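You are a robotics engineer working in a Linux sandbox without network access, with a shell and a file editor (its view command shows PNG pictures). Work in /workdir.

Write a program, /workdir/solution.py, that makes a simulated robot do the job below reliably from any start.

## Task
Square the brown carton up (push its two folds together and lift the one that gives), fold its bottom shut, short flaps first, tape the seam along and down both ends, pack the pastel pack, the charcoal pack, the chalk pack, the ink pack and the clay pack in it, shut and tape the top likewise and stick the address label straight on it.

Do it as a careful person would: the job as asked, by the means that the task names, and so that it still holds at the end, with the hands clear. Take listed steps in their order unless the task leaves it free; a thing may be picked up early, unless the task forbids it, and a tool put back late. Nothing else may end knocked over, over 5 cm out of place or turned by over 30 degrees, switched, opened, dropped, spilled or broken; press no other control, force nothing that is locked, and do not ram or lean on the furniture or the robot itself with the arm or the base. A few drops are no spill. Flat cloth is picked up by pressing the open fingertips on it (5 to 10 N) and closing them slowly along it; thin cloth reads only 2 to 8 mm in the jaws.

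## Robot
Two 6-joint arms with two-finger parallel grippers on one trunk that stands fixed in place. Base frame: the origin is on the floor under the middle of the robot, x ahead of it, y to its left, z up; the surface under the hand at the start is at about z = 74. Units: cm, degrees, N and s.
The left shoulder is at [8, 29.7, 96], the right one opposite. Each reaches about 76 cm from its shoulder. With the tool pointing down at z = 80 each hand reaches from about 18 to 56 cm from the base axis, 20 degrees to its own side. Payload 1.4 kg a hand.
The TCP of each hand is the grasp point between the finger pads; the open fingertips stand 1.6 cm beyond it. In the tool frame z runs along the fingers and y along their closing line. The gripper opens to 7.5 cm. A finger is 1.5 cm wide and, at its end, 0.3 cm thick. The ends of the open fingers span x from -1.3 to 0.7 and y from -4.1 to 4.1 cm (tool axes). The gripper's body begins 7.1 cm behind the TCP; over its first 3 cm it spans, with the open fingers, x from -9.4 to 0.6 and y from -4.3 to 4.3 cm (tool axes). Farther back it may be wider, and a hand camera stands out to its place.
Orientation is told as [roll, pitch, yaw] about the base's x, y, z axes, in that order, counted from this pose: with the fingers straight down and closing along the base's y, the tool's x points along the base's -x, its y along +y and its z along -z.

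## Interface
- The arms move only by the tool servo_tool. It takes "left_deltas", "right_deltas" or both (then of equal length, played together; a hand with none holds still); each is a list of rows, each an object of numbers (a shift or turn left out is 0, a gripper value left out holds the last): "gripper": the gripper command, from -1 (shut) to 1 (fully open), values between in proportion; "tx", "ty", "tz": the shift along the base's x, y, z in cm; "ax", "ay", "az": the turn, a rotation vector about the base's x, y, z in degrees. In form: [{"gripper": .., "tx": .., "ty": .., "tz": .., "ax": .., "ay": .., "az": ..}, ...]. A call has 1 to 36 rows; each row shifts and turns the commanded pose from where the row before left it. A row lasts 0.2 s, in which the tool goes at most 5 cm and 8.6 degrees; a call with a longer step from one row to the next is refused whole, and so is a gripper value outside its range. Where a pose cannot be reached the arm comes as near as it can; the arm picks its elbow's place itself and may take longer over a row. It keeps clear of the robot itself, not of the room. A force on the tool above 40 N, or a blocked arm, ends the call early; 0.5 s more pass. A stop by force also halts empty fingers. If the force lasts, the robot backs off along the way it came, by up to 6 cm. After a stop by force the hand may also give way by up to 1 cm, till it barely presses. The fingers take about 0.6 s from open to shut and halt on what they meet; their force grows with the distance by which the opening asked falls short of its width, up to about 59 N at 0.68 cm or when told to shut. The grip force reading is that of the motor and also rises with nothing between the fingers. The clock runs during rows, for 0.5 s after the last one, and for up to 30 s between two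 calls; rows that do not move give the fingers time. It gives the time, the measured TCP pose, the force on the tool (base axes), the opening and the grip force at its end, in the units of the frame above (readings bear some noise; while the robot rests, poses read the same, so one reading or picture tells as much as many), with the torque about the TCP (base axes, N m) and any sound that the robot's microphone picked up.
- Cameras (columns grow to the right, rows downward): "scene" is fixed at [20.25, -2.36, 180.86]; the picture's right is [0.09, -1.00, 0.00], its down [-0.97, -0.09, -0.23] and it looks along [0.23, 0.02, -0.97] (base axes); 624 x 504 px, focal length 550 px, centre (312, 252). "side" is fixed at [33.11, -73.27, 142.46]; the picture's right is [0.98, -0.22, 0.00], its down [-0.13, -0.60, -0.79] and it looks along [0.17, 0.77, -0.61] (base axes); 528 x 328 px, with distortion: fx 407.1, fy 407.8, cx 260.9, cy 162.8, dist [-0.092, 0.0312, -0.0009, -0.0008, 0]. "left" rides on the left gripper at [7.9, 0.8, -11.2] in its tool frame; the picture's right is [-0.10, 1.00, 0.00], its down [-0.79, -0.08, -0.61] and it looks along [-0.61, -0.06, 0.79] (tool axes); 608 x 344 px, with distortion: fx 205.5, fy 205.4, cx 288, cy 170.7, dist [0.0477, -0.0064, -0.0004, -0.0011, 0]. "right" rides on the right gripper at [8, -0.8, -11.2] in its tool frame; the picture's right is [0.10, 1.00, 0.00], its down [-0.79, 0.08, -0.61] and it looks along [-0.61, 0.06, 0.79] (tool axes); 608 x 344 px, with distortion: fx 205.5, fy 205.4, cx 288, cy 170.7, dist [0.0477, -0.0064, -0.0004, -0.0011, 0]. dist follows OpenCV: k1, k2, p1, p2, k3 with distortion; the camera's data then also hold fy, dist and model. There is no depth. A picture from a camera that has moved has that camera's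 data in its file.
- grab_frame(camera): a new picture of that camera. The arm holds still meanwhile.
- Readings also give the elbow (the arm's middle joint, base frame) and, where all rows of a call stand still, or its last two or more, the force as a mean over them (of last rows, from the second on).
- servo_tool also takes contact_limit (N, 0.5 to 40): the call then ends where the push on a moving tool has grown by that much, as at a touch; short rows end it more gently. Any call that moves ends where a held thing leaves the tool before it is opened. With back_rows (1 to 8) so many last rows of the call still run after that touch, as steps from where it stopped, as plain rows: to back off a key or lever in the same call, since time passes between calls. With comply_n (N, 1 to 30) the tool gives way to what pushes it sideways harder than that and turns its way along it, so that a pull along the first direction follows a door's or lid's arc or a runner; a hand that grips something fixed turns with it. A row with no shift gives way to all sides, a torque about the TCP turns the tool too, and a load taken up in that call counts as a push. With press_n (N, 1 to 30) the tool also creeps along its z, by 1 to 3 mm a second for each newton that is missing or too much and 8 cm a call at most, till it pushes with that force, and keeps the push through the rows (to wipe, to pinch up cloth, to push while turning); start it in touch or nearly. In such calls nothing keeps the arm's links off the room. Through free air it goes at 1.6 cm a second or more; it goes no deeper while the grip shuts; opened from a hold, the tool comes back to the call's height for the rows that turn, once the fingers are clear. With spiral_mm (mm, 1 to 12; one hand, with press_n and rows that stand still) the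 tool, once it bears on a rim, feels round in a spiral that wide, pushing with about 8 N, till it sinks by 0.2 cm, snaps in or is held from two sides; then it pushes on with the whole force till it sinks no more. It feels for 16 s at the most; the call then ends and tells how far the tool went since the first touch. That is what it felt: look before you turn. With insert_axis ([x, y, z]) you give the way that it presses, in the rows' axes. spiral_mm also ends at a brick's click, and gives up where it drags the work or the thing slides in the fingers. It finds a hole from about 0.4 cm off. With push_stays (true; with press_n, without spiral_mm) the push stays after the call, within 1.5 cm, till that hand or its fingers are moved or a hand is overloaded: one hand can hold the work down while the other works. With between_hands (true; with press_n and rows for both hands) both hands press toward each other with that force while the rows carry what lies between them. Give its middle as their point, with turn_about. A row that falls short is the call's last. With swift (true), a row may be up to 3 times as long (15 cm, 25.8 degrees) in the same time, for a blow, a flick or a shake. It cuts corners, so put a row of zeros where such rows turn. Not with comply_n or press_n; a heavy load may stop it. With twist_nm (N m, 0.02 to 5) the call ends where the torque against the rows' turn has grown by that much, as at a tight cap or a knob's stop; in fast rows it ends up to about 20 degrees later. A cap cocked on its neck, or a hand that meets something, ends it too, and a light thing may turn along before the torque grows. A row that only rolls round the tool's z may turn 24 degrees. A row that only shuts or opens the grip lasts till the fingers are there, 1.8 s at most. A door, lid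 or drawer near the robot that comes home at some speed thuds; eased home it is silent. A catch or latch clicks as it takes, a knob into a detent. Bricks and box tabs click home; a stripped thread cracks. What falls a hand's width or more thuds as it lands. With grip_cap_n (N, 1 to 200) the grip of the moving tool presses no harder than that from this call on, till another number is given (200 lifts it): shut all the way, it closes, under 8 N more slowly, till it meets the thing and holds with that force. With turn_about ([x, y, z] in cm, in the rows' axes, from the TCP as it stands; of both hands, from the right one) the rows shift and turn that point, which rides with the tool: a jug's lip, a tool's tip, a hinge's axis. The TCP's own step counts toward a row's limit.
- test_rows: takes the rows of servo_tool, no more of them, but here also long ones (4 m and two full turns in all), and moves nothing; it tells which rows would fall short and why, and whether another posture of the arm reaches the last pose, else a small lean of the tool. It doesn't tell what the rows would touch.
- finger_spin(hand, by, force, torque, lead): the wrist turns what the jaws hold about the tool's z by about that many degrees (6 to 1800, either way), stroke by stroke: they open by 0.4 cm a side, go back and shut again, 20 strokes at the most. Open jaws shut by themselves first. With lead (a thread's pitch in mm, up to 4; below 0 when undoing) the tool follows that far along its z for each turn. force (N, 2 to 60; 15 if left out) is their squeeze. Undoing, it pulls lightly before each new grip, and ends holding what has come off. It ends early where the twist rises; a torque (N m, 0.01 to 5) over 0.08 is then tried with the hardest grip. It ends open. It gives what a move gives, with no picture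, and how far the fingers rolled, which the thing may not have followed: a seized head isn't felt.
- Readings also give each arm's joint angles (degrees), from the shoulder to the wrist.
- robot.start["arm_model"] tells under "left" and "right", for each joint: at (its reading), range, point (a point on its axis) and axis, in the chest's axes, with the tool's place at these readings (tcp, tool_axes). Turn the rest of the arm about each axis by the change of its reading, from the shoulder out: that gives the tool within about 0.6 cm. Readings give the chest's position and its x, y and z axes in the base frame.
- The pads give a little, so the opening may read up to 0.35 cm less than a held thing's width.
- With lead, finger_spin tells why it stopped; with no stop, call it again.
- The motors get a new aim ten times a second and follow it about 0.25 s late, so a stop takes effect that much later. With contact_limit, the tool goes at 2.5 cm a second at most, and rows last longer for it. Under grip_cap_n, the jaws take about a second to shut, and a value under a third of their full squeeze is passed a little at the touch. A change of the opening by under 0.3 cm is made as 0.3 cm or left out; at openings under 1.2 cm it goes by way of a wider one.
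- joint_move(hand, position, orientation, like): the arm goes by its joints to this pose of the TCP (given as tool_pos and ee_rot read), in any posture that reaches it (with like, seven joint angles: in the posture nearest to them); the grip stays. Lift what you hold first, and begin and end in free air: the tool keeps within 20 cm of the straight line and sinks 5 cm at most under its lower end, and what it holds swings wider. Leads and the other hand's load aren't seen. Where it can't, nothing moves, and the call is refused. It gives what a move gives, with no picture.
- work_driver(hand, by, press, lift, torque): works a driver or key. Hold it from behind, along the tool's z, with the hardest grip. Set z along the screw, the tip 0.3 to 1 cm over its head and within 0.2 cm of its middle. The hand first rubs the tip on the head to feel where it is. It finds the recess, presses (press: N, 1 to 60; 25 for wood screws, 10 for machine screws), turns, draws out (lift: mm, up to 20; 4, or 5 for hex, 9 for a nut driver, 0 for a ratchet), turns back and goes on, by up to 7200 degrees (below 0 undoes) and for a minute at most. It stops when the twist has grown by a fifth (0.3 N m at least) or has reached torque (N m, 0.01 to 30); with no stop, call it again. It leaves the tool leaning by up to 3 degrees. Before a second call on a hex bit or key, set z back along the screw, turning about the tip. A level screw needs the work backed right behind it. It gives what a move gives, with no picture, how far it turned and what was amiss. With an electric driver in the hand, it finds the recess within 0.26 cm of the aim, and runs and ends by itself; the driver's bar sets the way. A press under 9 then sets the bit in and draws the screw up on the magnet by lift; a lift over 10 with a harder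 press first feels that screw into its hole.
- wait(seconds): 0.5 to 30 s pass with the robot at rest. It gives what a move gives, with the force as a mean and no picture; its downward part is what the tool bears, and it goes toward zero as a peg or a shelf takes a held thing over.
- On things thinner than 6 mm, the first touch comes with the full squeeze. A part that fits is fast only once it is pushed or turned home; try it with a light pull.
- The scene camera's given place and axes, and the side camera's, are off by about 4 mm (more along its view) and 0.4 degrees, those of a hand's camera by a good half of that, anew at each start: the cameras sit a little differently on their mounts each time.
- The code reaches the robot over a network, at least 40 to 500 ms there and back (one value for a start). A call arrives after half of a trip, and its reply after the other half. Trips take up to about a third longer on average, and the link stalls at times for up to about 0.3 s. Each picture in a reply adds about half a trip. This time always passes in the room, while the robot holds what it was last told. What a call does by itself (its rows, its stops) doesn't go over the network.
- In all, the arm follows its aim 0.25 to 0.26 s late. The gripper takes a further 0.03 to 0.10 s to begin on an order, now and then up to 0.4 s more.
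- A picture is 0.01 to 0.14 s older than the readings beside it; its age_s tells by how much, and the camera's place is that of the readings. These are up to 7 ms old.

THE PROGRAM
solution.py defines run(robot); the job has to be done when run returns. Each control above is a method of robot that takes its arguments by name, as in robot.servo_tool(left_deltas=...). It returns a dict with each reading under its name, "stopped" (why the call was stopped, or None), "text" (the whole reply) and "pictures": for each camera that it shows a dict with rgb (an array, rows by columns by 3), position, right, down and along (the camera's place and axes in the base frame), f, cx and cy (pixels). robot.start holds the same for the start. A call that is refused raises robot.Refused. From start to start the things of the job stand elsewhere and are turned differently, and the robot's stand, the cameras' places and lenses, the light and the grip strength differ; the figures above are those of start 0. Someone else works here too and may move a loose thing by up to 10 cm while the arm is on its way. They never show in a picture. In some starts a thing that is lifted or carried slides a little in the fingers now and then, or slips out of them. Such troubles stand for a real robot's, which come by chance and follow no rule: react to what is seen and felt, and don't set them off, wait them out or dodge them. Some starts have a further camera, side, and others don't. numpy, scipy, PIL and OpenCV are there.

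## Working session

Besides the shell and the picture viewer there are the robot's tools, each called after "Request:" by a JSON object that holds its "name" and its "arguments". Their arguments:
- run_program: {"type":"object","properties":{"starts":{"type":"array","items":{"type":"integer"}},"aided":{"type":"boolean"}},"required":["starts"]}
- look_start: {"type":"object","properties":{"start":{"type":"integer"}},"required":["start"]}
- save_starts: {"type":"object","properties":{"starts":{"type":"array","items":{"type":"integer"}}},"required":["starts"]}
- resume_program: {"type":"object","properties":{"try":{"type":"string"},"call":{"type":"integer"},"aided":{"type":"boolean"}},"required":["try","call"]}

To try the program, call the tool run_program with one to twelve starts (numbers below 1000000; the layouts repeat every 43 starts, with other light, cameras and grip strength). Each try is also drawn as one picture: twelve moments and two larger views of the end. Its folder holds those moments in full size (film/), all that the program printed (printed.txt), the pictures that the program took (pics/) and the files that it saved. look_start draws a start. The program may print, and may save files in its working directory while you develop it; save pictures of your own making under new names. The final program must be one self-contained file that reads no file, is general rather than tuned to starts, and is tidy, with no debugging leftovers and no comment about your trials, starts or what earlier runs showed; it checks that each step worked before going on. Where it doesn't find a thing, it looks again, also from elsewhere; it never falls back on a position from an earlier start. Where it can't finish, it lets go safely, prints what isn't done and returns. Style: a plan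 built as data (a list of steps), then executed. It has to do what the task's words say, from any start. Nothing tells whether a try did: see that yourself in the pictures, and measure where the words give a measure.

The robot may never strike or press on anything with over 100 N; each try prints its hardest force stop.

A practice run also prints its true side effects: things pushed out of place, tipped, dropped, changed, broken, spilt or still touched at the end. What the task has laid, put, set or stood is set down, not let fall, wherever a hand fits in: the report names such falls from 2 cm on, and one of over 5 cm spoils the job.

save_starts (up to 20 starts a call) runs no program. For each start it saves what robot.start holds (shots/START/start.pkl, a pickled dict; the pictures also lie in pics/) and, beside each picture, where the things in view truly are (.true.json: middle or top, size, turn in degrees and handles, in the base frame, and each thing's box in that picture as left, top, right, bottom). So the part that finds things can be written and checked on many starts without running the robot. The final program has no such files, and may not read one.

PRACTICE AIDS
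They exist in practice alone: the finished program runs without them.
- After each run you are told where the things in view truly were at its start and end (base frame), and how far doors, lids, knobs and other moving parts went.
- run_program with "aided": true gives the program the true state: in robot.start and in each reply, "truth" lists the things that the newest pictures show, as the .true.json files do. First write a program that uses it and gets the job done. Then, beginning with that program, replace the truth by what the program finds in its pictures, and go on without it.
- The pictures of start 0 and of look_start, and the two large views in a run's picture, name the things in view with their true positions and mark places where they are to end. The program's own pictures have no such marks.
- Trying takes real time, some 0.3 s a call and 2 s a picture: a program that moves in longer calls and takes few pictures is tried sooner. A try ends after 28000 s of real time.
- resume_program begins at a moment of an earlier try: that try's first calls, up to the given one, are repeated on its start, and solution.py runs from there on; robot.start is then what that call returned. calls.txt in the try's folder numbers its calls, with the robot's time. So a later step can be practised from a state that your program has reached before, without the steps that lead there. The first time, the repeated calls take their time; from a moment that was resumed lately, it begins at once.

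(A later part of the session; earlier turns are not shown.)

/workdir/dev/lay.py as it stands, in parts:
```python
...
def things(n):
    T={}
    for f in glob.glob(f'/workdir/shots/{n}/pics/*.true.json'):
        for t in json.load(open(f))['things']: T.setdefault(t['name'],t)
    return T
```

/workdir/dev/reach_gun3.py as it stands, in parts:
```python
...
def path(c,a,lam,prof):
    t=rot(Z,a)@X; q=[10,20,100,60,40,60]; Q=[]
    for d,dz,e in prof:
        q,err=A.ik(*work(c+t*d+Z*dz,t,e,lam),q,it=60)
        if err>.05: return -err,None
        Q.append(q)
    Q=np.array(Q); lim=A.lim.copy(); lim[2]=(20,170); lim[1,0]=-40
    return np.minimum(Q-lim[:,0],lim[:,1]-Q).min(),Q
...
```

```bash
cd /workdir/dev && for f in s_e.py s_f.py s_g.py s_h.py s_i.py lay.py; do echo "#### $f"; cat $f; done
```

```text
#### s_e.py
from s_d import *
ROLLER=V(23.5,-3.5,0); ROLL=V(13,2.6,0); COM=V(11,1,0)
PLAIN=(V(1.5,0,-0.8),DOWN); FLIPPED=(V(5,0,-0.8),np.diag([1.,-1,-1]))
GUNBALLS=np.array([(13,2.6,0,5.5),(23.3,-3,1.3,1.8),(23.3,-3,-1.3,1.8),(19.5,0,0,2.7)]+[(x,0,0,1.5) for x in (-5,-2,1,4)])
def compose(a,b): return a[0]+a[1]@b[0],a[1]@b[1]
def inv(a): return -a[1].T@a[0],a[1].T
def local(grasp,p): return grasp[1].T@(p-grasp[0])
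def carrying(pose,grasp,force=np.zeros(3)):
    h='right'; q=inverse(h,*pose)[0]
    a=inverse(h,*pushing(h,pose,local(grasp,COM),4.5*Z))[0]; b=inverse(h,*pushing(h,pose,local(grasp,ROLLER),force))[0]
    return forward(h,np.clip(a+b-q,JOINT_LOW+1,JOINT_HIGH-1))[:2]
def take_gun(g,G,grasp):
    h='right'; P=compose(G,grasp); g.solids.pop('gun',None); g.solids['gun']=block(G[0]+G[1]@V(16,1.5,0),(9,6.5,2.9),G[1])
    g.travel(h,shifted(P,Z*6),width=6,hold=1); g.settle(h,P[0]+Z*6,0.3,1); g.shift(h,-Z*6,speed=2,hold=1); g.settle(h,P[0],0.25); g.show(h,'at handle'); g.grip(h,0); g.show(h,'shut')
    del g.solids['gun']; g.load[h]=np.array([(*local(grasp,b[:3]),b[3]) for b in GUNBALLS])
    g.line(h,carrying(shifted(P,Z*2.5),grasp),speed=1,hold=1); g.show(h,'lifted')
def put_gun(g,G,grasp):
    h='right'; P=compose(G,grasp)
    g.line(h,carrying(shifted(P,Z*2.5),grasp),speed=2,spin=5); g.line(h,shifted(P,Z*0.2),speed=0.6,hold=1); g.show(h,'down')
    g.grip(h,6); g.load[h]=np.zeros((0,4)); g.shift(h,Z*6)
def gun_truth(g,cam='right'):
    g.pic(cam,'gun'); t=g.truth['red tape gun']; print('gun',t['handles'],t['yaw'],t['tilt']); return V(*t['handles'][0]),turn(Z,t['yaw'])
def work(c,yaw,top,s,dz,e,side=0):
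    t,B=axes(yaw); x=-(cos(e)*t+sin(e)*Z); R=frame(np.cross(Z,t),x)
    return compose(placing(ROLLER,V(*c[:2],top+dz)+t*s+B*side,R),FLIPPED)
def roller(g,c,yaw,top):
    t,B=axes(yaw); d=g.spot('right',local(FLIPPED,ROLLER))-V(*c[:2],top); x=g.pose('right')[1][:,0]
    return V(d@t,d[2],d@B,np.degrees(np.arctan2(-x[2],-x@t)))
def gun_aim(c,yaw,top,s,dz,e,ft=0,fz=0,side=0):
    h='right'; t,B=axes(yaw); pose=work(c,yaw,top,s,dz,e,side); q=inverse(h,*pose)[0]
    a=inverse(h,*pushing(h,pose,local(FLIPPED,COM),2.5*Z))[0]; b=inverse(h,*pushing(h,pose,local(FLIPPED,ROLLER),ft*t+fz*Z))[0]
    return forward(h,np.clip(a+b-q,JOINT_LOW+1,JOINT_HIGH-1))[:2]
#### s_f.py
import s_e
from s_e import *
TIP=V(0,0,1.6)
FLIPPED=s_e.FLIPPED=(V(5,0,-0.8),turn(Y,-25)@np.diag([1.,-1,-1]))
def sq_pose(h,c,yaw,z,out=0,lean=52,side=0):
    A,B=axes(yaw); a=A*SIDE[h]; d=turn(Z,yaw if h=='left' else min(yaw,100))@X*SIDE[h]
    R=frame(-d*sin(lean)-Z*cos(lean),d)
    if h=='right': R=turn(d,10)@R
    return placing(TIP,V(*c[:2],z)+a*(11.4+0.6+out)+B*side,R)
def sq_aim(h,c,yaw,z,F,**k): return pushing(h,sq_pose(h,c,yaw,z,**k),TIP,-axes(yaw)[0]*SIDE[h]*F)
def carton(g,c,yaw,top=96): g.solids['carton']=block((c[0],c[1],(74+top)/2),(11.4,7.9,(top-74)/2),turn(Z,yaw))
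def steer(g,c,yaw,z,c2,yaw2,F=4):
    for h in SIDE: g.travel(h,sq_pose(h,c,yaw,z,2.5),width=7.5 if h=='left' else 0,hold=1)
    g.follow({h:[sq_aim(h,c,yaw,z,0),sq_aim(h,c,yaw,z,F)] for h in SIDE},speed=1,hold=1); g.box('squeezed')
    for h in SIDE: g.show(h)
    g.follow({h:[sq_aim(h,V(*c[:2])+f*(V(*c2[:2])-c[:2]),yaw+f*(yaw2-yaw),z,F) for f in np.linspace(0.2,1,5)] for h in SIDE},speed=1.2,spin=4,hold=2); g.box('steered')
    g.follow({h:[sq_aim(h,c2,yaw2,z,0),sq_pose(h,c2,yaw2,z,3)] for h in SIDE},speed=1.2); return g.box('free')
def anchor_pose(c,yaw,top,up,s=0,b=3):
    t,B=axes(yaw); d=turn(Z,yaw+120)@X
    return placing(TIP,V(*c[:2],top+0.4+up)+s*t+b*B,frame(d*sin(50)-Z*cos(50),-d)@turn(Z,270))
def roller(g,c,yaw,top):
    t,B=axes(yaw); d=g.spot('right',local(FLIPPED,ROLLER))-V(*c[:2],top); x=g.pose('right')[1]@FLIPPED[1].T@X
    return V(d@t,d[2],d@B,np.degrees(np.arctan2(-x[2],-x@t)))
def hold_seam(g,c,yaw,zh,F=18,at=7):
    h='left'; P=lambda up: seam_pose(c,yaw,zh,up,at=at,lean=40)
    g.travel(h,P(8),width=7.5,hold=1); g.line(h,P(4.5),hold=1); g.settle(h,P(4.5)[0]); g.box('over')
    for up,f,w in ((3,6,7.5),(2,10,6),(1,13,4.5),(0,F,4)):
        g.line(h,pushing(h,P(up),LT,-Z*f),width=w,speed=1)
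    g.show(h)
def tape1(g,c,yaw,top):
    h='right'; t,B=axes(yaw); side=0
    def go(*pts,pic=False,speed=0.8):
        nonlocal side
        g.line(h,*[gun_aim(c,yaw,top,*p,side=side) for p in pts],speed=speed,spin=4); r=roller(g,c,yaw,top); side=np.clip(side-0.6*r[2],-2,2)
        print('want',pts[-1],'got',r.round(1),'F',(g.force(h)@t).round(1),g.force(h)[2],end=' '); g.box('')
        if pic: g.pic('scene','t'); g.pic('left','t')
    return go
def eye_pose(g,h,eye,target,high=22):
    s=SIDE[h]; Rc=Rotation.from_matrix(np.array([(-0.10*s,1,0),(-0.79,-0.08*s,-0.61),(-0.61,-0.06*s,0.79)]).T).as_matrix(); best=[]
    for a in range(0,360,15):
        R=frame(target-eye,X+Z)@turn(Z,a)@turn(X,-high)@Rc.T; P=placing(V(7.9,0.8*s,-11.2),eye,R); q,m=inverse(h,*P)
        best.append((min(m,20)+5*min(g.clearance(h,q,0),4),a,P))
    return max(best,key=lambda x:x[0])
def look(g,h,eye,target,name='v'):
    b=eye_pose(g,h,eye,target); 
    if b[0]<22: print('poor look',b[0]); return
    g.travel(h,b[2],width=0 if not len(g.load[h]) else None,hold=1); return g.pic(h,name)
def true_roller(g,c,yaw,top):
    t,B=axes(yaw); g.call('grab_frame',camera='right'); T=g.truth['red tape gun']; H=V(*T['handles'][0])-V(*c[:2],top); d=V(*T['centre'])-V(*T['handles'][0])
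    z=complex(d@t,d[2]); z=z/abs(z)*np.sqrt(max(9.51**2-(d@B)**2,1))*np.exp(1j*np.radians(18.9))*23.76/9.51
    return V(H@t+z.real,H[2]+z.imag,H@B+2.5*d@B,np.degrees(np.angle(-z))-8.47)
#### s_g.py
from s_f import *
def piv(h,c,yaw,z,phi,out=0,rho=-30,lean=54):
    A,B=axes(yaw); a=A*SIDE[h]
    R=turn(A,-phi)@frame(-a*sin(lean)-Z*cos(lean),a)@turn(Z,rho*SIDE[h])
    return placing(TIP,V(*c[:2],z)+a*(11.7+out),R)
def piv_aim(h,c,yaw,z,phi,F,up=0): return pushing(h,piv(h,c,yaw,z,phi),TIP,-axes(yaw)[0]*SIDE[h]*F+up*Z)
def flip(g,c,yaw,z=82.2,F=6):
    for h in SIDE: g.travel(h,piv(h,c,yaw,z,10,2.5),width=0,hold=1)
    for h in SIDE: g.settle(h,piv(h,c,yaw,z,10,2.5)[0],0.2,1)
    def both(*a,**k):
        g.follow({h:[piv_aim(h,*x) for x in a] for h in SIDE},**k); g.box(str(a[-1][2:])); print('     tips',[(g.spot(h,TIP)-V(*c[:2],0)).round(1) for h in SIDE])
    both((c,yaw,z,10,0),(c,yaw,z,10,F),speed=1,hold=1); g.pic('scene')
    c,yaw=V(43,0),90
    both((c,yaw,z+0.5,-10,F),speed=1,hold=1)
    both((c,yaw,z+8,-10,F,0.5),speed=1.2,hold=1); g.pic('scene')
    for phi in (20,45,65): both((c,yaw,z+8,phi,F,0.5),spin=5,hold=2); g.pic('scene')
    g.wait(2); g.box('waited'); g.save('hung',(c,yaw))
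    both((c,yaw,87,65,F),speed=0.8); both((c,yaw,85,45,F),speed=0.8); both((c,yaw,83,30,F),speed=0.8); g.pic('scene')
    g.follow({h:[piv(h,c,yaw,83,30),piv(h,c,yaw,83,30,3)] for h in SIDE},speed=1.2); return g.box('free')
def spit(c,yaw,z,tilt,dl,roll,F,out=0,rho=-50,lean=52):
    A,B=axes(yaw); a=A*cos(tilt)+Z*sin(tilt); up=Z*cos(tilt)-A*sin(tilt); m=V(*c[:2],z)
    zt=-a*cos(dl)-up*sin(dl); L=placing(TIP,m+a*(11.4+0.6*sin(dl)+out),frame(zt,up)@turn(Z,180-roll))
    Ar=axes(min(yaw,95))[0]
    R=placing(TIP,m-a*(11.7+out),turn(Ar,-10)@frame(Ar*sin(lean)-Z*cos(lean),-Ar)@turn(Z,-rho))
    w=0.45*Z*(F>0)
    return {'left':pushing('left',L,TIP,-a*F+w),'right':pushing('right',R,TIP,a*F+w)}
def flip2(g,c,yaw,z=84.8,F=12):
    for h,P in spit(c,yaw,z,0,36,0,0,2.5).items():
        g.travel(h,P,width=7.5 if h=='left' else 0,hold=1); g.settle(h,P[0],0.2,1)
    def both(*a,**k):
        P=[spit(*x) for x in a]
        g.follow({h:[p[h] for p in P] for h in SIDE},**k); g.box(str(a[-1][2:])); print('     tips',[(g.spot(h,TIP)-V(*c[:2],0)).round(1) for h in SIDE])
    both((c,yaw,z,0,36,0,0),(c,yaw,z,0,36,0,F),speed=1,hold=1); g.pic('scene')
    c,yaw=V(42,0),88
    both((c,yaw,z+1,0,36,0,F),speed=1,hold=1)
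    both((c,yaw,91.5,17,0,0,F),speed=1.2,spin=4,hold=1); g.pic('scene')
    for r in (0,60,120): both(*[(c,yaw,91.5,17,0,r+d,F) for d in (20,40,60)],spin=6); g.pic('scene')
    both((c,yaw,85,0,36,180,F),speed=1.2,spin=4); both((c,yaw,165.85-z-0.3,0,36,180,F),speed=0.8,hold=1); g.pic('scene')
    both((c,yaw,165.85-z,0,36,180,0),(c,yaw,165.85-z,0,36,180,0,3),speed=1.2); return g.box('free')
def stroke(g,c,yaw,z,home,z2,F=14,first=True):
    P=lambda h,c,yaw,z,phi,out=0: piv(h,c,yaw,z,phi,out,rho=-45)
    for h in SIDE: g.travel(h,P(h,c,yaw,z,45,2.5),width=0,hold=1)
    for h in SIDE: g.settle(h,P(h,c,yaw,z,45,2.5)[0],0.2,1)
    def both(*a,**k):
        g.follow({h:[pushing(h,P(h,*x[:4]),TIP,-axes(x[1])[0]*SIDE[h]*x[4]+0.45*Z*(x[2]>86)) for x in a] for h in SIDE},**k); g.box(str(a[-1][2:])); print('     tips',[(g.spot(h,TIP)-V(*c[:2],0)).round(1) for h in SIDE])
    both((c,yaw,z,45,0),(c,yaw,z,45,F),speed=1,hold=1); g.pic('scene')
    c,yaw=home,90
    both((c,yaw,z+2,45,F),speed=1,spin=4)
    both((c,yaw,90,25,F),speed=1,spin=4); both((c,yaw,90,-28,F),spin=5,hold=1); g.pic('scene')
    both((c,yaw,z2,-28,F),speed=0.8,hold=1); g.pic('scene')
    g.follow({h:[P(h,c,yaw,z2,-28),P(h,c,yaw,z2,-28,3)] for h in SIDE},speed=1.2); return g.box('free')
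def flip3(g,c,yaw,home,z=82.6,F=10):
    P=lambda h,c,yaw,z,phi,out=0: piv(h,c,yaw,z,phi,out,rho=-35)
    for h in SIDE: g.travel(h,P(h,c,yaw,z,20,2.5),width=0,hold=1)
    for h in SIDE: g.settle(h,P(h,c,yaw,z,20,2.5)[0],0.2,1)
    def both(*a,**k):
        g.follow({h:[pushing(h,P(h,*x[:4]),TIP,-axes(x[1])[0]*SIDE[h]*x[4]+0.45*Z*(x[2]>86)) for x in a] for h in SIDE},**k); g.box(str(a[-1][2:])); print('     tips',[(g.spot(h,TIP)-V(*c[:2],0)).round(1) for h in SIDE])
    both((c,yaw,z,20,0),(c,yaw,z,20,5),speed=1,hold=1)
    c,yaw=home,92
    both((c,yaw,z,20,5),speed=1,spin=4); both((c,yaw,z,20,F),speed=1)
    both((c,yaw,90,20,F),speed=1,spin=4); both((c,yaw,90,-20,F),spin=5,hold=3); both((c,yaw,90,0,F),spin=5,hold=1); g.pic('scene')
    both((c,yaw,82.5,0,F),speed=0.8,hold=1);
    both((c,yaw,82.5,0,4),speed=0.8,hold=1);
    g.follow({h:[P(h,c,yaw,82.8,0),P(h,c,yaw,82.8,0,3)] for h in SIDE},speed=1.2); return g.box('free')
#### s_h.py
from s_g import *
def label_pose(front,yaw,depth,pitch=0,roll=90):
    d=turn(Z,yaw)@X; z=d*cos(pitch)-Z*sin(pitch)
    return placing(V(0,0,0.8),front+d*(depth-0.8),frame(z,-Z)@turn(Z,roll))
#### s_i.py
from s_h import *
PACKS={'pastel':(5.6,8.5,2.4),'charcoal':(4,10,2.2),'chalk':(5.2,8.2,2.8),'ink':(4.2,6.2,4),'clay':(4.5,7,2.4)}
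PAD=V(-0.3,0,0.9)
def pack_pose(top,yaw,pitch=0,roll=0): return placing(PAD,top-Z*1.0,turn(Z,yaw)@turn(X,roll)@turn(Y,-pitch)@DOWN)
def see_pack(g,name):
    g.call('grab_frame',camera='scene'); t=g.truth[name+' pack']; return V(*t['centre'][:2],t['foot_top_z'][1]),t['yaw']+90
def grasps(g,name,top,yaw):
    out=[]
    for flip in (0,180):
        for pitch in range(-50,51,5):
            for roll in (0,8,-8,15,-15):
                P=pack_pose(top,yaw+flip,pitch,roll); q,m=inverse('left',*P); q2,m2=inverse('left',*backed(P,4))
                if min(m,m2)>7:
                    c=g.clearance('left',q,PACKS[name][0]+2,ignore=(name,'table'))
                    out.append((abs(pitch)+2*abs(roll)+30*max(0,0.5-c)+0.3*max(0,20-m),yaw+flip,pitch,roll))
    return sorted(out)
def seize(g,name,top,yaw,pitch,roll,cap=12):
    P=pack_pose(top,yaw,pitch,roll); w=min(PACKS[name][0]+2.4,7.5)
    g.travel('left',backed(P,4),width=w,hold=1); g.settle('left',backed(P,4)[0],0.3,1); g.line('left',shifted(g.aim['left'],4*P[1][:,2]),speed=1.5,hold=1); g.settle('left',P[0],0.3,1)
    g.grip('left',0,grip_cap_n=cap); g.show('left','seized'); print('   grip',g.reading['left_finger_force'])
def rel(g,name,c,yaw):
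    t=g.truth[name+' pack']; A,B=axes(yaw); d=V(*t['centre'])-V(*c[:2],74.8); print('   ',name,'s %.1f b %.1f z %.1f yaw %d tilt %d'%(d@A,d@B,t['foot_top_z'][0],wrap(t['yaw']+90-yaw,180),t['tilt']))
def stow(g,name,c,yaw,b,floor,across=False):
    h='left'; A,B=axes(yaw); w,l,t=PACKS[name]; top=floor+t; ty=yaw-90 if across else yaw-180; roll=0 if across else -10*np.sign(b)
    P=lambda s,b,z,pitch=0,roll=0: pack_pose(V(*c[:2],z)+A*s+B*b,ty,pitch,-roll)
    def reach(s,b,z):
        for tilt in range(0,40,3):
            for Pq in (P(s,b,z),):
                out=unit((Pq[0]-arm_base(h))*(1,1,0)); R=turn(np.cross(Z,out),-tilt)@Pq[1]; Q=placing(PAD,Pq[0]+Pq[1]@PAD,R)
                if inverse(h,*Q)[1]>5: return Q
    g.load[h]=np.array([(x,0,t/2,2.8) for x in (-2.2,2.2)])
    g.line(h,backed(g.aim[h],4),speed=2)
    s0,b0=(0,b) if across else (2,0.3*b)
    g.travel(h,reach(s0,b0,94.5+t),hold=1,ignore=(name,))
    g.line(h,reach(s0,b0,91),reach(s0,b0,86.5),speed=2,hold=1); g.settle(h,reach(s0,b0,86.5)[0],0.3,1); g.pic(h,name); g.box('over')
    off=g.aim[h][0]-g.pose(h)[0]
    way=[P(0,b,top+1.5)] if across else [P(s0,b0,max(83.2,top+2.5)),P(0,b,max(min(top+3,83),top+1.5),0,roll),P(0,b,top+1.2,0,roll)]
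    g.line(h,*[shifted(p,off*(1,1,0)) for p in way],speed=1.2,spin=5,hold=1); g.settle(h,way[-1][0],0.3,1); g.show(h,'in'); g.box('in'); g.pic(h,name)
    g.shift(h,-Z*1.4,speed=0.7,hold=1); g.show(h,'down'); g.call('grab_frame',camera=h); rel(g,name,c,yaw)
    g.grip(h,w+0.9); g.load[h]=np.zeros((0,4))
    g.line(h,backed(g.aim[h],2.5),*([] if across else [P(1,b0,max(83.2,top+3))]),reach(s0,b0,87),reach(s0,b0,96),speed=2)
    g.travel(h,(V(28,24,96),turn(Z,30)@DOWN)); c2,y2=g.box('after'); rel(g,name,c2,y2); g.pic('scene',name); return c2,y2
#### lay.py
import json,glob,numpy as np
def things(n):
    T={}
    for f in glob.glob(f'/workdir/shots/{n}/pics/*.true.json'):
        for t in json.load(open(f))['things']: T.setdefault(t['name'],t)
    return T
```

View /workdir/start0/pics/000_scene.png

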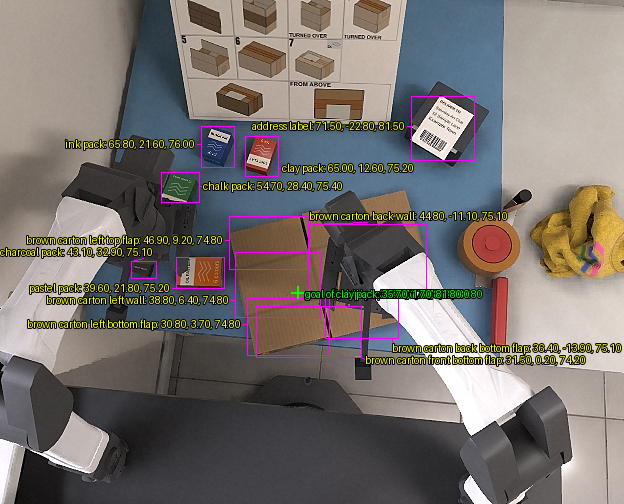

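```bash
cd /workdir/runs && for r in 025 028 037 044 045 049 050 052 063 069 071 073 075 076 077 078; do echo "#### $r"; cat ${r}_start39/solution.py; done
```

```text
#### 025
import sys; sys.path.insert(0,'/workdir/dev')
from rig import *
from stage_a import square
def run(robot):
    g=Rig(robot); g.verbose=False
    try:
        for hh in (0.3,0.15,0.5):
            g.call('grab_frame',camera='scene'); T=g.truth['brown carton']
            if square(g,T['centre'],T['yaw'],hh=hh,dx={16:4,4:2}.get(start_no(),0)): break
    finally: g.done()
#### 028
import sys; sys.path.insert(0,'/workdir/dev')
from rig import *
from lay import things
from stage_a2 import bend
def run(robot):
    n=start_no(); g=resume(robot,f'025_start{n}/ck_gave.pkl'); g.verbose=False
    try:
        T=things(n)['brown carton']; bend(g,T['centre'],T['yaw'],{33:74.13,39:73.97}[n])
    finally: g.done()
#### 037
import sys; sys.path.insert(0,'/workdir/dev')
from stage_c import *
def run(robot):
    g=resume(robot,'028_start39/ck_sq.pkl'); g.verbose=False
    try:
        g.go2((V(30,18,103),None),(V(38,-30,98),R_of([0,-20,0])))
        c,yaw=stand(g,V(33.15,2.25,85.3),11,V(38,-2,0),105)
        g.save('up'); print({k:t['centre'] for k,t in g.truth.items() if 'carton' in k})
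        short(g,c,yaw%360,91.25)
        g.save('short')
    finally: g.done()
#### 044
import sys; sys.path.insert(0,'/workdir/dev')
from s_c import *
def run(robot):
    g=old(robot,'037_start39/ck_up.pkl'); g.world()
    c,yaw=g.box('start')
    shorts(g,c,yaw-2,91.3)
    g.wait(5); g.box('later')
    g.save('short')
#### 045
import sys; sys.path.insert(0,'/workdir/dev')
from s_d import *
def run(robot):
    g,_=resume(robot,'044_start39/ck_short.pkl')
    c,yaw=V(38.9,-0.5,86.6),105
    g.grip('right',5); g.line('right',hold_long('right',c,yaw,91.3,-2)); c,yaw=g.box('let go')
    c,yaw=longs(g,c,yaw+1,91.3)
    g.save('roof',(c,yaw))
    g.solids['carton']=block((c[0],c[1],85),(11.3,7.8,11),turn(Z,yaw))
    g.shift('right',V(0,-8,4))
    hold_seam(g,c,yaw,91.3); g.pic('scene'); g.pic('left')
    g.save('seam',(c,yaw))
#### 049
import sys; sys.path.insert(0,'/workdir/dev')
from s_f import *
def run(robot):
    g,(c,yaw)=resume(robot,'045_start39/ck_roof.pkl')
    c,yaw=g.box('roof'); carton(g,c,yaw); g.solids['shirt']=block((50,-56,76),(10,10,3))
    c,yaw=steer(g,c,yaw,87,(41,-2),145); carton(g,c,yaw); g.save('steered',(c,yaw))
    G=(V(33.2,-34.6,76.9),turn(Z,13))
    take_gun(g,G,PLAIN)
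    G=placing(ROLL,V(46,-30,76.9),turn(Z,52)); put_gun(g,G,PLAIN); G2=gun_truth(g); print(G[0])
    take_gun(g,G2,FLIPPED); gun_truth(g)
    g.shift('right',Z*6)
    hold_seam(g,c,yaw,91.3); c,yaw=g.box('held'); carton(g,c,yaw,92)
    g.travel('right',gun_aim(c,yaw,91.85,-16,-4.5,72),hold=2); g.show('right','ready'); print(roller(g,c,yaw,91.85))
    gun_truth(g); g.pic('scene'); g.pic('left')
    g.save('gun',(c,yaw))
#### 050
import sys; sys.path.insert(0,'/workdir/dev')
from s_f import *
def run(robot):
    g,(c,yaw)=resume(robot,'049_start39/ck_steered.pkl'); top=91.85
    g.follow({h:[shifted(g.aim[h],Z*11+axes(yaw)[0]*SIDE[h])] for h in SIDE})
    hold_seam(g,c,yaw,91.3); c,yaw=g.box('held'); carton(g,c,yaw,92)
    G=(V(33.2,-34.6,76.9),turn(Z,13))
    take_gun(g,G,PLAIN)
    G=placing(ROLL,V(46,-30,76.9),turn(Z,54)); put_gun(g,G,PLAIN); G2=gun_truth(g)
    take_gun(g,G2,FLIPPED)
    g.shift('right',Z*6)
    g.travel('right',gun_aim(c,yaw,top,-17,-4.5,72),hold=2); g.show('right','ready'); print(roller(g,c,yaw,top))
    g.save('gun',(c,yaw))
    go=tape1(g,c,yaw,top)
    go((-15,-4.5,72),pic=True); go((-12.6,-4.5,72,3),(-12.6,-4.5,72,7)); go((-12.6,-4.5,72,4,2),(-12.6,-2,72,4,3.5)); go((-12.6,0,72,3,3.5)); go((-12.2,0.9,72,3,1),(-11.4,1.2,72,3,-3),pic=True)
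    go((-8,1.2,72,3.5,-5)); go((-4,1.2,70,3.5,-5),pic=True); go((-4,1.2,70,0,-6))
    g.save('half',(c,yaw))
    g.line('left',seam_pose(c,yaw,91.3,0.3,at=7,lean=40),seam_pose(c,yaw,91.3,3,at=7,lean=40),speed=1.5); g.box('left off')
    g.line('left',anchor_pose(c,yaw,top,3),width=0,hold=1); g.settle('left',anchor_pose(c,yaw,top,3)[0],0.3,1)
    g.line('left',anchor_pose(c,yaw,top,0),pushing('left',anchor_pose(c,yaw,top,0),TIP,-18*Z),speed=1.5); g.show('left'); g.box('anchored')
    go((1,1.2,64,3.5,-5)); go((6,1.2,57,3.5,-5),pic=True); go((10,1.2,50,3.5,-5))
    g.save('far',(c,yaw))
#### 052
import sys; sys.path.insert(0,'/workdir/dev')
from s_f import *
def run(robot):
    g,(c,yaw)=resume(robot,'051_start39/ck_down.pkl'); top=91.85; t,B=axes(yaw); h='right'
    g.aim['right']=gun_aim(c,yaw,top,16,-5,75,0,0,side=0.5); g.reading=robot.start; g.n=245
    g.line(h,gun_aim(c,yaw,top,17,6,60),speed=1.5); c,yaw=g.box('up'); carton(g,c,yaw,92); g.pic('left','a')
    G=(V(40.7,-42.5,76.9),turn(Z,52))
    g.travel(h,carrying(shifted(compose(G,FLIPPED),Z*8),FLIPPED)); put_gun(g,G,FLIPPED); g.pic('scene'); c,yaw=g.box('gun down'); carton(g,c,yaw,92)
    g.solids['gun']=block(G[0]+G[1]@V(9,1.5,0),(16,6.5,2.9),G[1])
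    g.save('taped',(c,yaw))
    t,B=axes(yaw); C=V(*c[:2],88)
    look(g,'left',C+t*27+B*10+Z*12,C+t*11)
    look(g,'right',C-t*24-B*16+Z*10,C-t*11)
#### 063
import sys; sys.path.insert(0,'/workdir/dev')
from s_f import *
def run(robot):
    g,(c,yaw)=resume(robot,'060_start39/ck_anch.pkl'); top=91.85; t,B=axes(yaw); h='right'
    def go(*pts,pic=False,speed=0.8):
        g.line(h,*[gun_aim(c,yaw,top,*p,side=1.0) for p in pts],speed=speed,spin=4); r=roller(g,c,yaw,top); n=g.n
        print(n,'want',V(*pts[-1]),'got',r.round(1),'true',true_roller(g,c,yaw,top).round(1),'F',(g.force(h)@t).round(1),g.force(h)[2]); return r
    go((7,1.2,38,0,-5)); s=7
    for i in range(12):
        s+=0.8; r=go((s,1.2,38,0,-5))
        if r[1]<0.2: break
    go((11.5,1.2,38,0,0)); go((10.8,0,38,-4,0)); go((10.8,0,38,-10,0))
    for dz in (-1,-2,-3,-4,-5): go((10.8,dz,38,-10,0))
    go((10.8,-5,55,-7,0)); go((17,-3,60,0,0),(19,7,55,0,0))
    g.line('left',anchor_pose(c,yaw,top,0),anchor_pose(c,yaw,top,5,b=8),speed=2)
    C=V(*c[:2],88); b=eye_pose(g,'left',C+t*22+B*21+Z*6,C+t*12); g.line('left',b[2],hold=1); g.pic('left','v')
#### 069
import sys; sys.path.insert(0,'/workdir/dev')
from s_g import *
def run(robot):
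    g,(c,yaw)=resume(robot,'064_start39/ck_turned.pkl')
    z=86.5
    def trial(c,yaw,phi,rho,lean,F):
        P=lambda h,z,out=0: piv(h,c,yaw,z,phi,out,rho=rho,lean=lean)
        for h in SIDE: g.travel(h,P(h,z,2),width=0,hold=1)
        def both(z,F,**k): g.follow({h:[pushing(h,P(h,z),TIP,-axes(yaw)[0]*SIDE[h]*F)] for h in SIDE},speed=1,**k)
        both(z,0); both(z,F,hold=1); s='phi %d rho %d lean %d F %d:'%(phi,rho,lean,F)
        for dz in (0,2.5,4.5,4.5):
            both(z+dz,F,hold=1); cc,_=g.box(None); s+='  tips %.1f box %.1f F %.0f'%(np.mean([g.spot(h,TIP)[2] for h in SIDE]),cc[2],g.force('left')[1])
        print(s); both(z-0.5,F); g.follow({h:[P(h,z),P(h,z,2)] for h in SIDE},speed=1.2); return g.box(None)
    P=lambda h,c,yaw,z,phi,out=0: piv(h,c,yaw,z,phi,out,rho=-35)
    for h in SIDE: g.travel(h,P(h,c,yaw,z,20,2.5),width=0,hold=1)
    g.follow({h:[pushing(h,P(h,*x[:4]),TIP,-axes(x[1])[0]*SIDE[h]*x[4]) for x in ((c,yaw,z,20,0),(c,yaw,z,20,5),(V(41,0),90,z,20,5),(V(41,0),90,z,20,0))] for h in SIDE},speed=1,spin=4)
    g.follow({h:[P(h,V(41,0),90,z,20,2)] for h in SIDE}); c,yaw=g.box('start'); carton(g,c,yaw,92); g.save('straight',(c,yaw))
    for a in ((20,-35,54,10),(20,-35,54,10),(0,0,54,10),(0,-90,40,10),(0,-90,60,10),(0,-60,70,10),(20,-35,54,5)): c,yaw=trial(c,yaw,*a); carton(g,c,yaw,92)
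#### 071
import sys; sys.path.insert(0,'/workdir/dev')
from s_g import *
def run(robot):
    g,(c,yaw)=resume(robot,'069_start39/ck_straight.pkl')
    z,F=82.6,7
    P=lambda h,c,yaw,z,phi,out=0: piv(h,c,yaw,z,phi,out,rho=-70,lean=42)
    for h in SIDE: print(h,[int(inverse(h,*P(h,c,yaw,zz,ph))[1]) for zz in (82.6,90) for ph in (40,20,0,-20,-40)])
    for h in SIDE: g.travel(h,P(h,c,yaw,z,20,2.5),width=0,hold=1)
    for h in SIDE: g.settle(h,P(h,c,yaw,z,20,2.5)[0],0.2,1)
    def both(*a,**k):
        g.follow({h:[pushing(h,P(h,*x[:4]),TIP,-axes(x[1])[0]*SIDE[h]*x[4]+0.45*Z*(x[2]>86)) for x in a] for h in SIDE},**k); g.box(str(a[-1][2:])); print('     tips',[(g.spot(h,TIP)-V(*c[:2],0)).round(1) for h in SIDE])
    both((c,yaw,z,20,0),(c,yaw,z,20,F),speed=1,hold=1)
    c,yaw=V(41,0),90
    both((c,yaw,z,20,F),speed=1,spin=4)
    both((c,yaw,90,20,F),speed=1,spin=4); both((c,yaw,90,-20,F),spin=5,hold=3); both((c,yaw,90,0,F),spin=5,hold=1); g.pic('scene')
    both((c,yaw,82.3,0,F),speed=0.8,hold=1);
    g.follow({h:[P(h,c,yaw,82.6,0),P(h,c,yaw,82.6,0,3)] for h in SIDE},speed=1.2); return g.box('free')
#### 073
import sys; sys.path.insert(0,'/workdir/dev')
from s_h import *
def run(robot):
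    g,(c,yaw)=resume(robot,'069_start39/ck_straight.pkl'); h='right'
    g.pic('scene'); L=g.truth['address label']
    ly=L['yaw']+90; d=turn(Z,ly)@X; front=V(*L['centre'])-5.7*d
    carton(g,c,yaw,92)
    g.travel('left',(V(30,25,98),DOWN),width=0)
    P=lambda dd,p=28: label_pose(front,ly,dd,p,-90)
    g.travel(h,P(-2),width=4.5,hold=1); g.settle(h,P(-2)[0]); g.pic(h,'before')
    g.line(h,P(1.7),speed=1,hold=1); g.settle(h,P(1.7)[0]); g.show(h); g.pic(h,'at'); g.save('at_label',(c,yaw,front,ly))
    g.grip(h,0); g.show(h); g.pic(h,'shut'); print(g.truth['address label'])
    for k in (2,5,9,13):
        g.line(h,shifted(P(1.7),-d*k*0.7+Z*k*0.7),speed=1,hold=1); g.show(h); g.pic(h,'pull'); print(g.truth['address label'])
    g.pic('side'); g.save('has_label',(c,yaw,front,ly))
#### 075
import sys; sys.path.insert(0,'/workdir/dev')
from s_h import *
def run(robot):
    g,(c,yaw,front,ly)=resume(robot,'073_start39/ck_has_label.pkl'); h='right'
    c,yaw=g.box(''); carton(g,c,yaw,92); top=91.85; yaw=30; A,B=axes(yaw)
    def lab(tag):
        g.pic('side',tag); g.pic(h,tag); L=g.truth['address label']; d=V(*L['centre'])-V(*c[:2],top); print(tag,'label s %.1f b %.1f up %.2f'%(d@A,d@B,d[2]),L['yaw'],L['tilt'],L['foot_top_z'],'F',g.force(h),'tip up',(g.spot(h,TIP)[2]-top).round(1))
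    P=lambda s,up,p=30: label_pose(V(*c[:2],top+up)+A*s,yaw,1.7,p,-90)
    print([inverse(h,*P(-5.7,u))[1].round() for u in (12,6,1)])
    g.load[h]=np.array([(x,0,z,1.5) for x in (-2.5,2.5) for z in (3,7,10)]); g.line(h,shifted(g.aim[h],Z*12-X*4))
    g.travel(h,P(-3.5,10),hold=1); g.settle(h,P(-3.5,10)[0]); lab('over')
    g.line(h,P(-3.5,6.5),speed=1,hold=1); lab('touch')
    g.line(h,P(-5.2,3.5),speed=1,hold=1); lab('half')
    g.line(h,P(-5.7,1.2),speed=1,hold=1); lab('down'); g.save('label_down',(c,yaw))
    g.line(h,P(-5.7,1.8),width=1.6,hold=3); lab('open')
    g.line(h,P(-8.5,2.2),speed=0.6,hold=1); lab('back')
    g.line(h,P(-12.5,3),speed=1,hold=1); lab('back2')
#### 076
import sys; sys.path.insert(0,'/workdir/dev')
from s_h import *
def run(robot):
    g,(c,yaw)=resume(robot,'075_start39/ck_label_down.pkl'); h='right'
    top=91.85; A,B=axes(yaw); g.load[h]=np.zeros((0,4))
    def lab(tag):
        g.pic('side',tag); L=g.truth['address label']; d=V(*L['centre'])-V(*c[:2],top); print(tag,'label s %.1f b %.1f up %.2f'%(d@A,d@B,d[2]),L['yaw'],L['tilt'],L['foot_top_z'],'F',g.force(h),g.force('left'))
    P=lambda s,up,p=30: label_pose(V(*c[:2],top+up)+A*s,yaw,1.7,p,-90)
    d=turn(Z,-60)@X
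    Q=lambda s,up,b=0: placing(TIP,V(*c[:2],top+up)+A*s+B*b,frame(d*sin(40)-Z*cos(40),-d))
    def press(s,F=8,b=0):
        g.line('left',Q(s,1.5,b),speed=1.5); g.line('left',Q(s,0,b),pushing('left',Q(s,0,b),TIP,-Z*F),speed=1,hold=3)
    g.travel('left',Q(4,4),width=0,hold=1); press(4); lab('pressed')
    g.line(h,P(-5.7,1.8),width=1.6,hold=3); lab('open')
    g.line(h,P(-8.5,2.2),speed=0.6,hold=1); lab('back')
    g.line(h,P(-12.5,3),speed=1,hold=1); lab('back2')
    g.line('left',Q(4,3)); lab('off')
    for s in (1.3,-1.3,-4): press(s); g.line('left',Q(s,3)); lab('p%d'%s)
    g.line('left',Q(-4,8,-8)); g.wait(5); lab('end')
#### 077
import sys; sys.path.insert(0,'/workdir/dev')
from s_i import *
def run(robot):
    g,_=resume(robot,'069_start39/ck_straight.pkl'); g.reading=robot.start; g.n=287
    for h in SIDE: g.aim[h]=piv(h,V(41,0),90,82.6,0,3,rho=-70,lean=42)
    c,yaw=g.box('start'); carton(g,c,yaw,92.5); g.world()
    g.follow({h:[shifted(g.aim[h],V(0,3*SIDE[h],6))] for h in SIDE})
    g.travel('right',(V(30,-32,96),DOWN)); g.travel('left',(V(28,24,96),DOWN)); g.save('ready',(c,yaw))
    for name,b,floor in (('pastel',3.7,74.8),('charcoal',-3.7,74.8),('chalk',-3.7,77.0)):
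        top,py=see_pack(g,name); G=grasps(g,name,top,py); print(name,G[:2])
        seize(g,name,top,*G[0][1:]); g.solids.pop(name)
        c,yaw=stow(g,name,c,yaw,b,floor); carton(g,c,yaw,92.5); g.save(name,(c,yaw))
#### 078
import sys; sys.path.insert(0,'/workdir/dev')
from s_i import *
def run(robot):
    g,(c,yaw)=resume(robot,'077_start39/ck_ready.pkl')
    for name,b,floor in (('pastel',3.7,74.8),('charcoal',-3.7,74.8),('chalk',-3.7,77.0)):
        top,py=see_pack(g,name); G=grasps(g,name,top,py); print(name,G[:2])
        seize(g,name,top,*G[0][1:]); g.solids.pop(name)
        c,yaw=stow(g,name,c,yaw,b,floor); carton(g,c,yaw,92.5); g.save(name,(c,yaw))
```

```bash
cd /workdir && sed -n 1,200p dev/rig.py | head -80; python3 -c "
import sys; sys.path.insert(0,'dev')
from lay import things
for k,t in things(0).items(): print(k,{a:b for a,b in t.items() if a not in('name','box')})
"
```

```text
import pickle, time, os, sys
from kin import *
import cv2
np.set_printoptions(precision=2,suppress=True,linewidth=220)
V=lambda *a: np.array(a,float)
X,Y,Z=np.eye(3)
def frame(z,y=None,x=None):
    z=V(*z); z/=np.linalg.norm(z)
    if y is not None:
        y=V(*y); y=y-z*(y@z); y/=np.linalg.norm(y); x=np.cross(y,z)
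    else:
        x=V(*x); x=x-z*(x@z); x/=np.linalg.norm(x); y=np.cross(z,x)
    return np.array([x,y,z]).T
class Rig:
    def __init__(s,robot):
        st=robot.start
        s.robot=robot; s.n=0; s.log=[]; s.truth={}; s.k=0
        s.arm={h:Arm(st['arm_model'][h],V(*st['chest position'])) for h in('left','right')}
        s.r=st; s.cmd={h:s.pose(h) for h in s.arm}; s.verbose=True
        s.note(st)
    def __getstate__(s): return {k:v for k,v in s.__dict__.items() if k!='robot'}
    def save(s,name):
        pickle.dump(s,open(f'ck_{name}.pkl','wb')); print('CHECKPOINT',name,'call',s.n,'t',s.r['clock'])
    def note(s,r):
        for t in r.get('truth') or []: s.truth[t['name']]=t
    def call(s,name,**kw):
        s.n+=1
        r=getattr(s.robot,name)(**kw)
        if 'clock' in r and 'left_tool_pos' in r: s.r=r
        s.note(r)
        return r
    def pose(s,h): return V(*s.r[h+'_tool_pos']),R_of(s.r[h+'_ee_rot'])
    def q(s,h): return V(*s.r[h+'_joint angles'])[IDX]
    def rec(s,tag):
        s.log.append(dict(tag=tag,n=s.n,cmd=dict(s.cmd),r={k:v for k,v in s.r.items() if k not in('pictures','arm_model')}))
    def show(s,h,tag=''):
        r=s.r; p,R=s.pose(h); qc,e=s.arm[h].ik(*s.cmd[h],s.q(h))
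        extra=[l for l in r['text'].split('\n') if not l.startswith(('left_','right_','chest','clock','right joints','left joints','truth','stop'))]
        print(f"[{s.n}] {tag} {h[0]} t{r['clock']} p{np.round(p,1)} e{np.round(p-s.cmd[h][0],1)} dq{np.round(s.q(h)-qc,1)} F{r[h+'_force']} w{r[h+'_width']}",(r['stopped'] or '')[:70],extra or '','IKERR %.1f'%e if e>0.1 else '')
    def interp(s,a,b,n,about=None):
        rv=rotvec(b[1]@a[1].T); out=[]
        o=np.zeros(3) if about is None else V(*about)
        pa,pb=a[0]+a[1]@o,b[0]+b[1]@o
        for i in range(1,n+1):
            R=Rot.from_rotvec(rv*i/n,degrees=True).as_matrix()@a[1]
            out.append((pa+(pb-pa)*i/n-R@o,R))
        return out
    def steps(s,h,a,b,v,w):
        qa,_=s.arm[h].ik(*a,s.q(h)); qb,_=s.arm[h].ik(*b,qa)
        return int(max(1,np.ceil(np.linalg.norm(b[0]-a[0])/v),np.ceil(np.linalg.norm(rotvec(b[1]@a[1].T))/w),np.ceil(np.abs(qb-qa).max()/8)))
    def play(s,paths,grip={},hold=0,tag='',**kw):
        n=max(len(p) for p in paths.values())+hold
        paths={h:list(p)+[p[-1]]*(n-len(p)) for h,p in paths.items()}
        for h,P in paths.items():
            q=s.q(h)
            for j,b in enumerate(P):
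                q,e=s.arm[h].ik(*b,q)
                if e>0.1 or q[2]<12: raise RuntimeError(f'unreachable {h} row {j} {b[0]} {rpy_of(b[1])} q{q} e{e}')
        for i in range(0,n,36):
            a={}
            for h,P in paths.items():
                rows=[]; c=s.cmd[h]
                for b in P[i:i+36]:
                    d=b[0]-c[0]; rv=rotvec(b[1]@c[1].T); c=b
                    rows.append({k:round(float(x),4) for k,x in zip(('tx','ty','tz','ax','ay','az'),np.r_[d,rv])})
                if h in grip and i==0: rows[0]['gripper']=float(grip[h])
                a[h+'_deltas']=rows; s.cmd[h]=c
            r=s.call('servo_tool',**a,**kw)
            s.rec(tag)
            if s.verbose:
                for h in paths: s.show(h,tag)
            if r['stopped'] or 'out of reach' in r['text']:
                for h in paths: s.cmd[h]=s.pose(h)
                return False
        return True
    def go(s,h,p=None,R=None,g=None,v=3,w=7,hold=0,about=None,**kw):
        b=(s.cmd[h][0] if p is None else V(*p), s.cmd[h][1] if R is None else (R_of(R) if np.ndim(R)==1 else R))
        return s.play({h:s.interp(s.cmd[h],b,s.steps(h,s.cmd[h],b,v,w),about)},{h:g} if g is not None else {},hold,**kw)
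    def go2(s,L,Rr,gl=None,gr=None,v=3,w=7,hold=0,**kw):
        T={}
brown carton {'centre': [40.0, 3.1, 74.2], 'size': [22.0, 10.1, 0.4], 'yaw': -71.0, 'tilt': 0, 'foot_top_z': [74.0, 74.3]}
pastel pack {'centre': [39.6, 21.8, 75.2], 'size': [5.6, 8.5, 2.4], 'yaw': 4.0, 'tilt': 0, 'foot_top_z': [74.0, 76.4]}
brown carton inside {'top': [35.7, 1.7, 81.8], 'size': [20.8, 13.8], 'yaw': -71.0}
charcoal pack {'centre': [43.1, 32.9, 75.1], 'size': [4.0, 10.0, 2.2], 'yaw': -98.0, 'tilt': 0, 'foot_top_z': [74.0, 76.2]}
chalk pack {'centre': [54.7, 28.4, 75.4], 'size': [5.2, 8.2, 2.8], 'yaw': 76.0, 'tilt': 0, 'foot_top_z': [74.0, 76.8]}
ink pack {'centre': [65.8, 21.6, 76.0], 'size': [4.2, 6.2, 4.0], 'yaw': -104.0, 'tilt': 0, 'foot_top_z': [74.0, 78.0]}
clay pack {'centre': [65.0, 12.6, 75.2], 'size': [4.5, 7.0, 2.4], 'yaw': 78.0, 'tilt': 0, 'foot_top_z': [74.0, 76.4]}
address label {'centre': [71.5, -22.8, 81.5], 'size': [7.6, 11.4, 0.0], 'yaw': -119.0, 'tilt': 0, 'foot_top_z': [81.4, 81.6]}
brown carton back bottom flap {'centre': [36.4, -13.9, 75.1], 'handles': [[34.7, -18.3, 75.1]], 'moves': 'turns', 'axis': [0.32, -0.95, 0.0], 'pivot': [40.0, -12.7, 75.1], 'now': 0.0, 'shut_open': [90.0, 0.0]}
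brown carton front bottom flap {'centre': [31.5, 0.2, 74.2], 'handles': [[27.6, 2.7, 74.2]], 'moves': 'turns', 'axis': [-0.32, 0.95, 0.0], 'pivot': [35.2, 1.5, 74.2], 'now': 0.0, 'shut_open': [90.0, 0.0]}
brown carton right bottom flap {'centre': [37.9, -17.1, 74.4], 'handles': [[34.3, -15.8, 74.4]], 'moves': 'turns', 'axis': [-0.32, 0.95, -0.03], 'pivot': [41.5, -15.9, 74.4], 'now': -0.0, 'shut_open': [90.0, 0.0]}
brown carton left bottom flap {'centre': [30.8, 3.7, 74.8], 'handles': [[28.7, 0.5, 74.9]], 'moves': 'turns', 'axis': [0.32, -0.95, 0.03], 'pivot': [34.4, 4.9, 74.8], 'now': 0.0, 'shut_open': [90.0, 0.0]}
brown carton back wall {'centre': [44.8, -11.1, 75.1], 'moves': 'turns', 'axis': [-0.95, -0.32, 0.0], 'pivot': [48.4, -21.5, 74.9], 'now': 178.0, 'shut_open': [90.0, 0.0]}
brown carton right wall {'centre': [45.9, -14.4, 74.4], 'moves': 'turns', 'axis': [-0.95, -0.32, 0.0], 'pivot': [43.5, -7.3, 74.3], 'now': 2.0, 'shut_open': [90.0, 0.0]}
brown carton left wall {'centre': [38.8, 6.4, 74.8], 'moves': 'turns', 'axis': [-0.95, -0.32, 0.0], 'pivot': [41.2, -0.7, 74.9], 'now': 2.0, 'shut_open': [90.0, 0.0]}
brown carton left top flap {'centre': [46.9, 9.2, 74.8], 'handles': [[49.7, 10.2, 74.8]], 'moves': 'turns', 'axis': [-0.32, 0.95, -0.03], 'pivot': [43.2, 8.0, 74.8], 'now': 0.0, 'shut_open': [90.0, 0.0]}
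```

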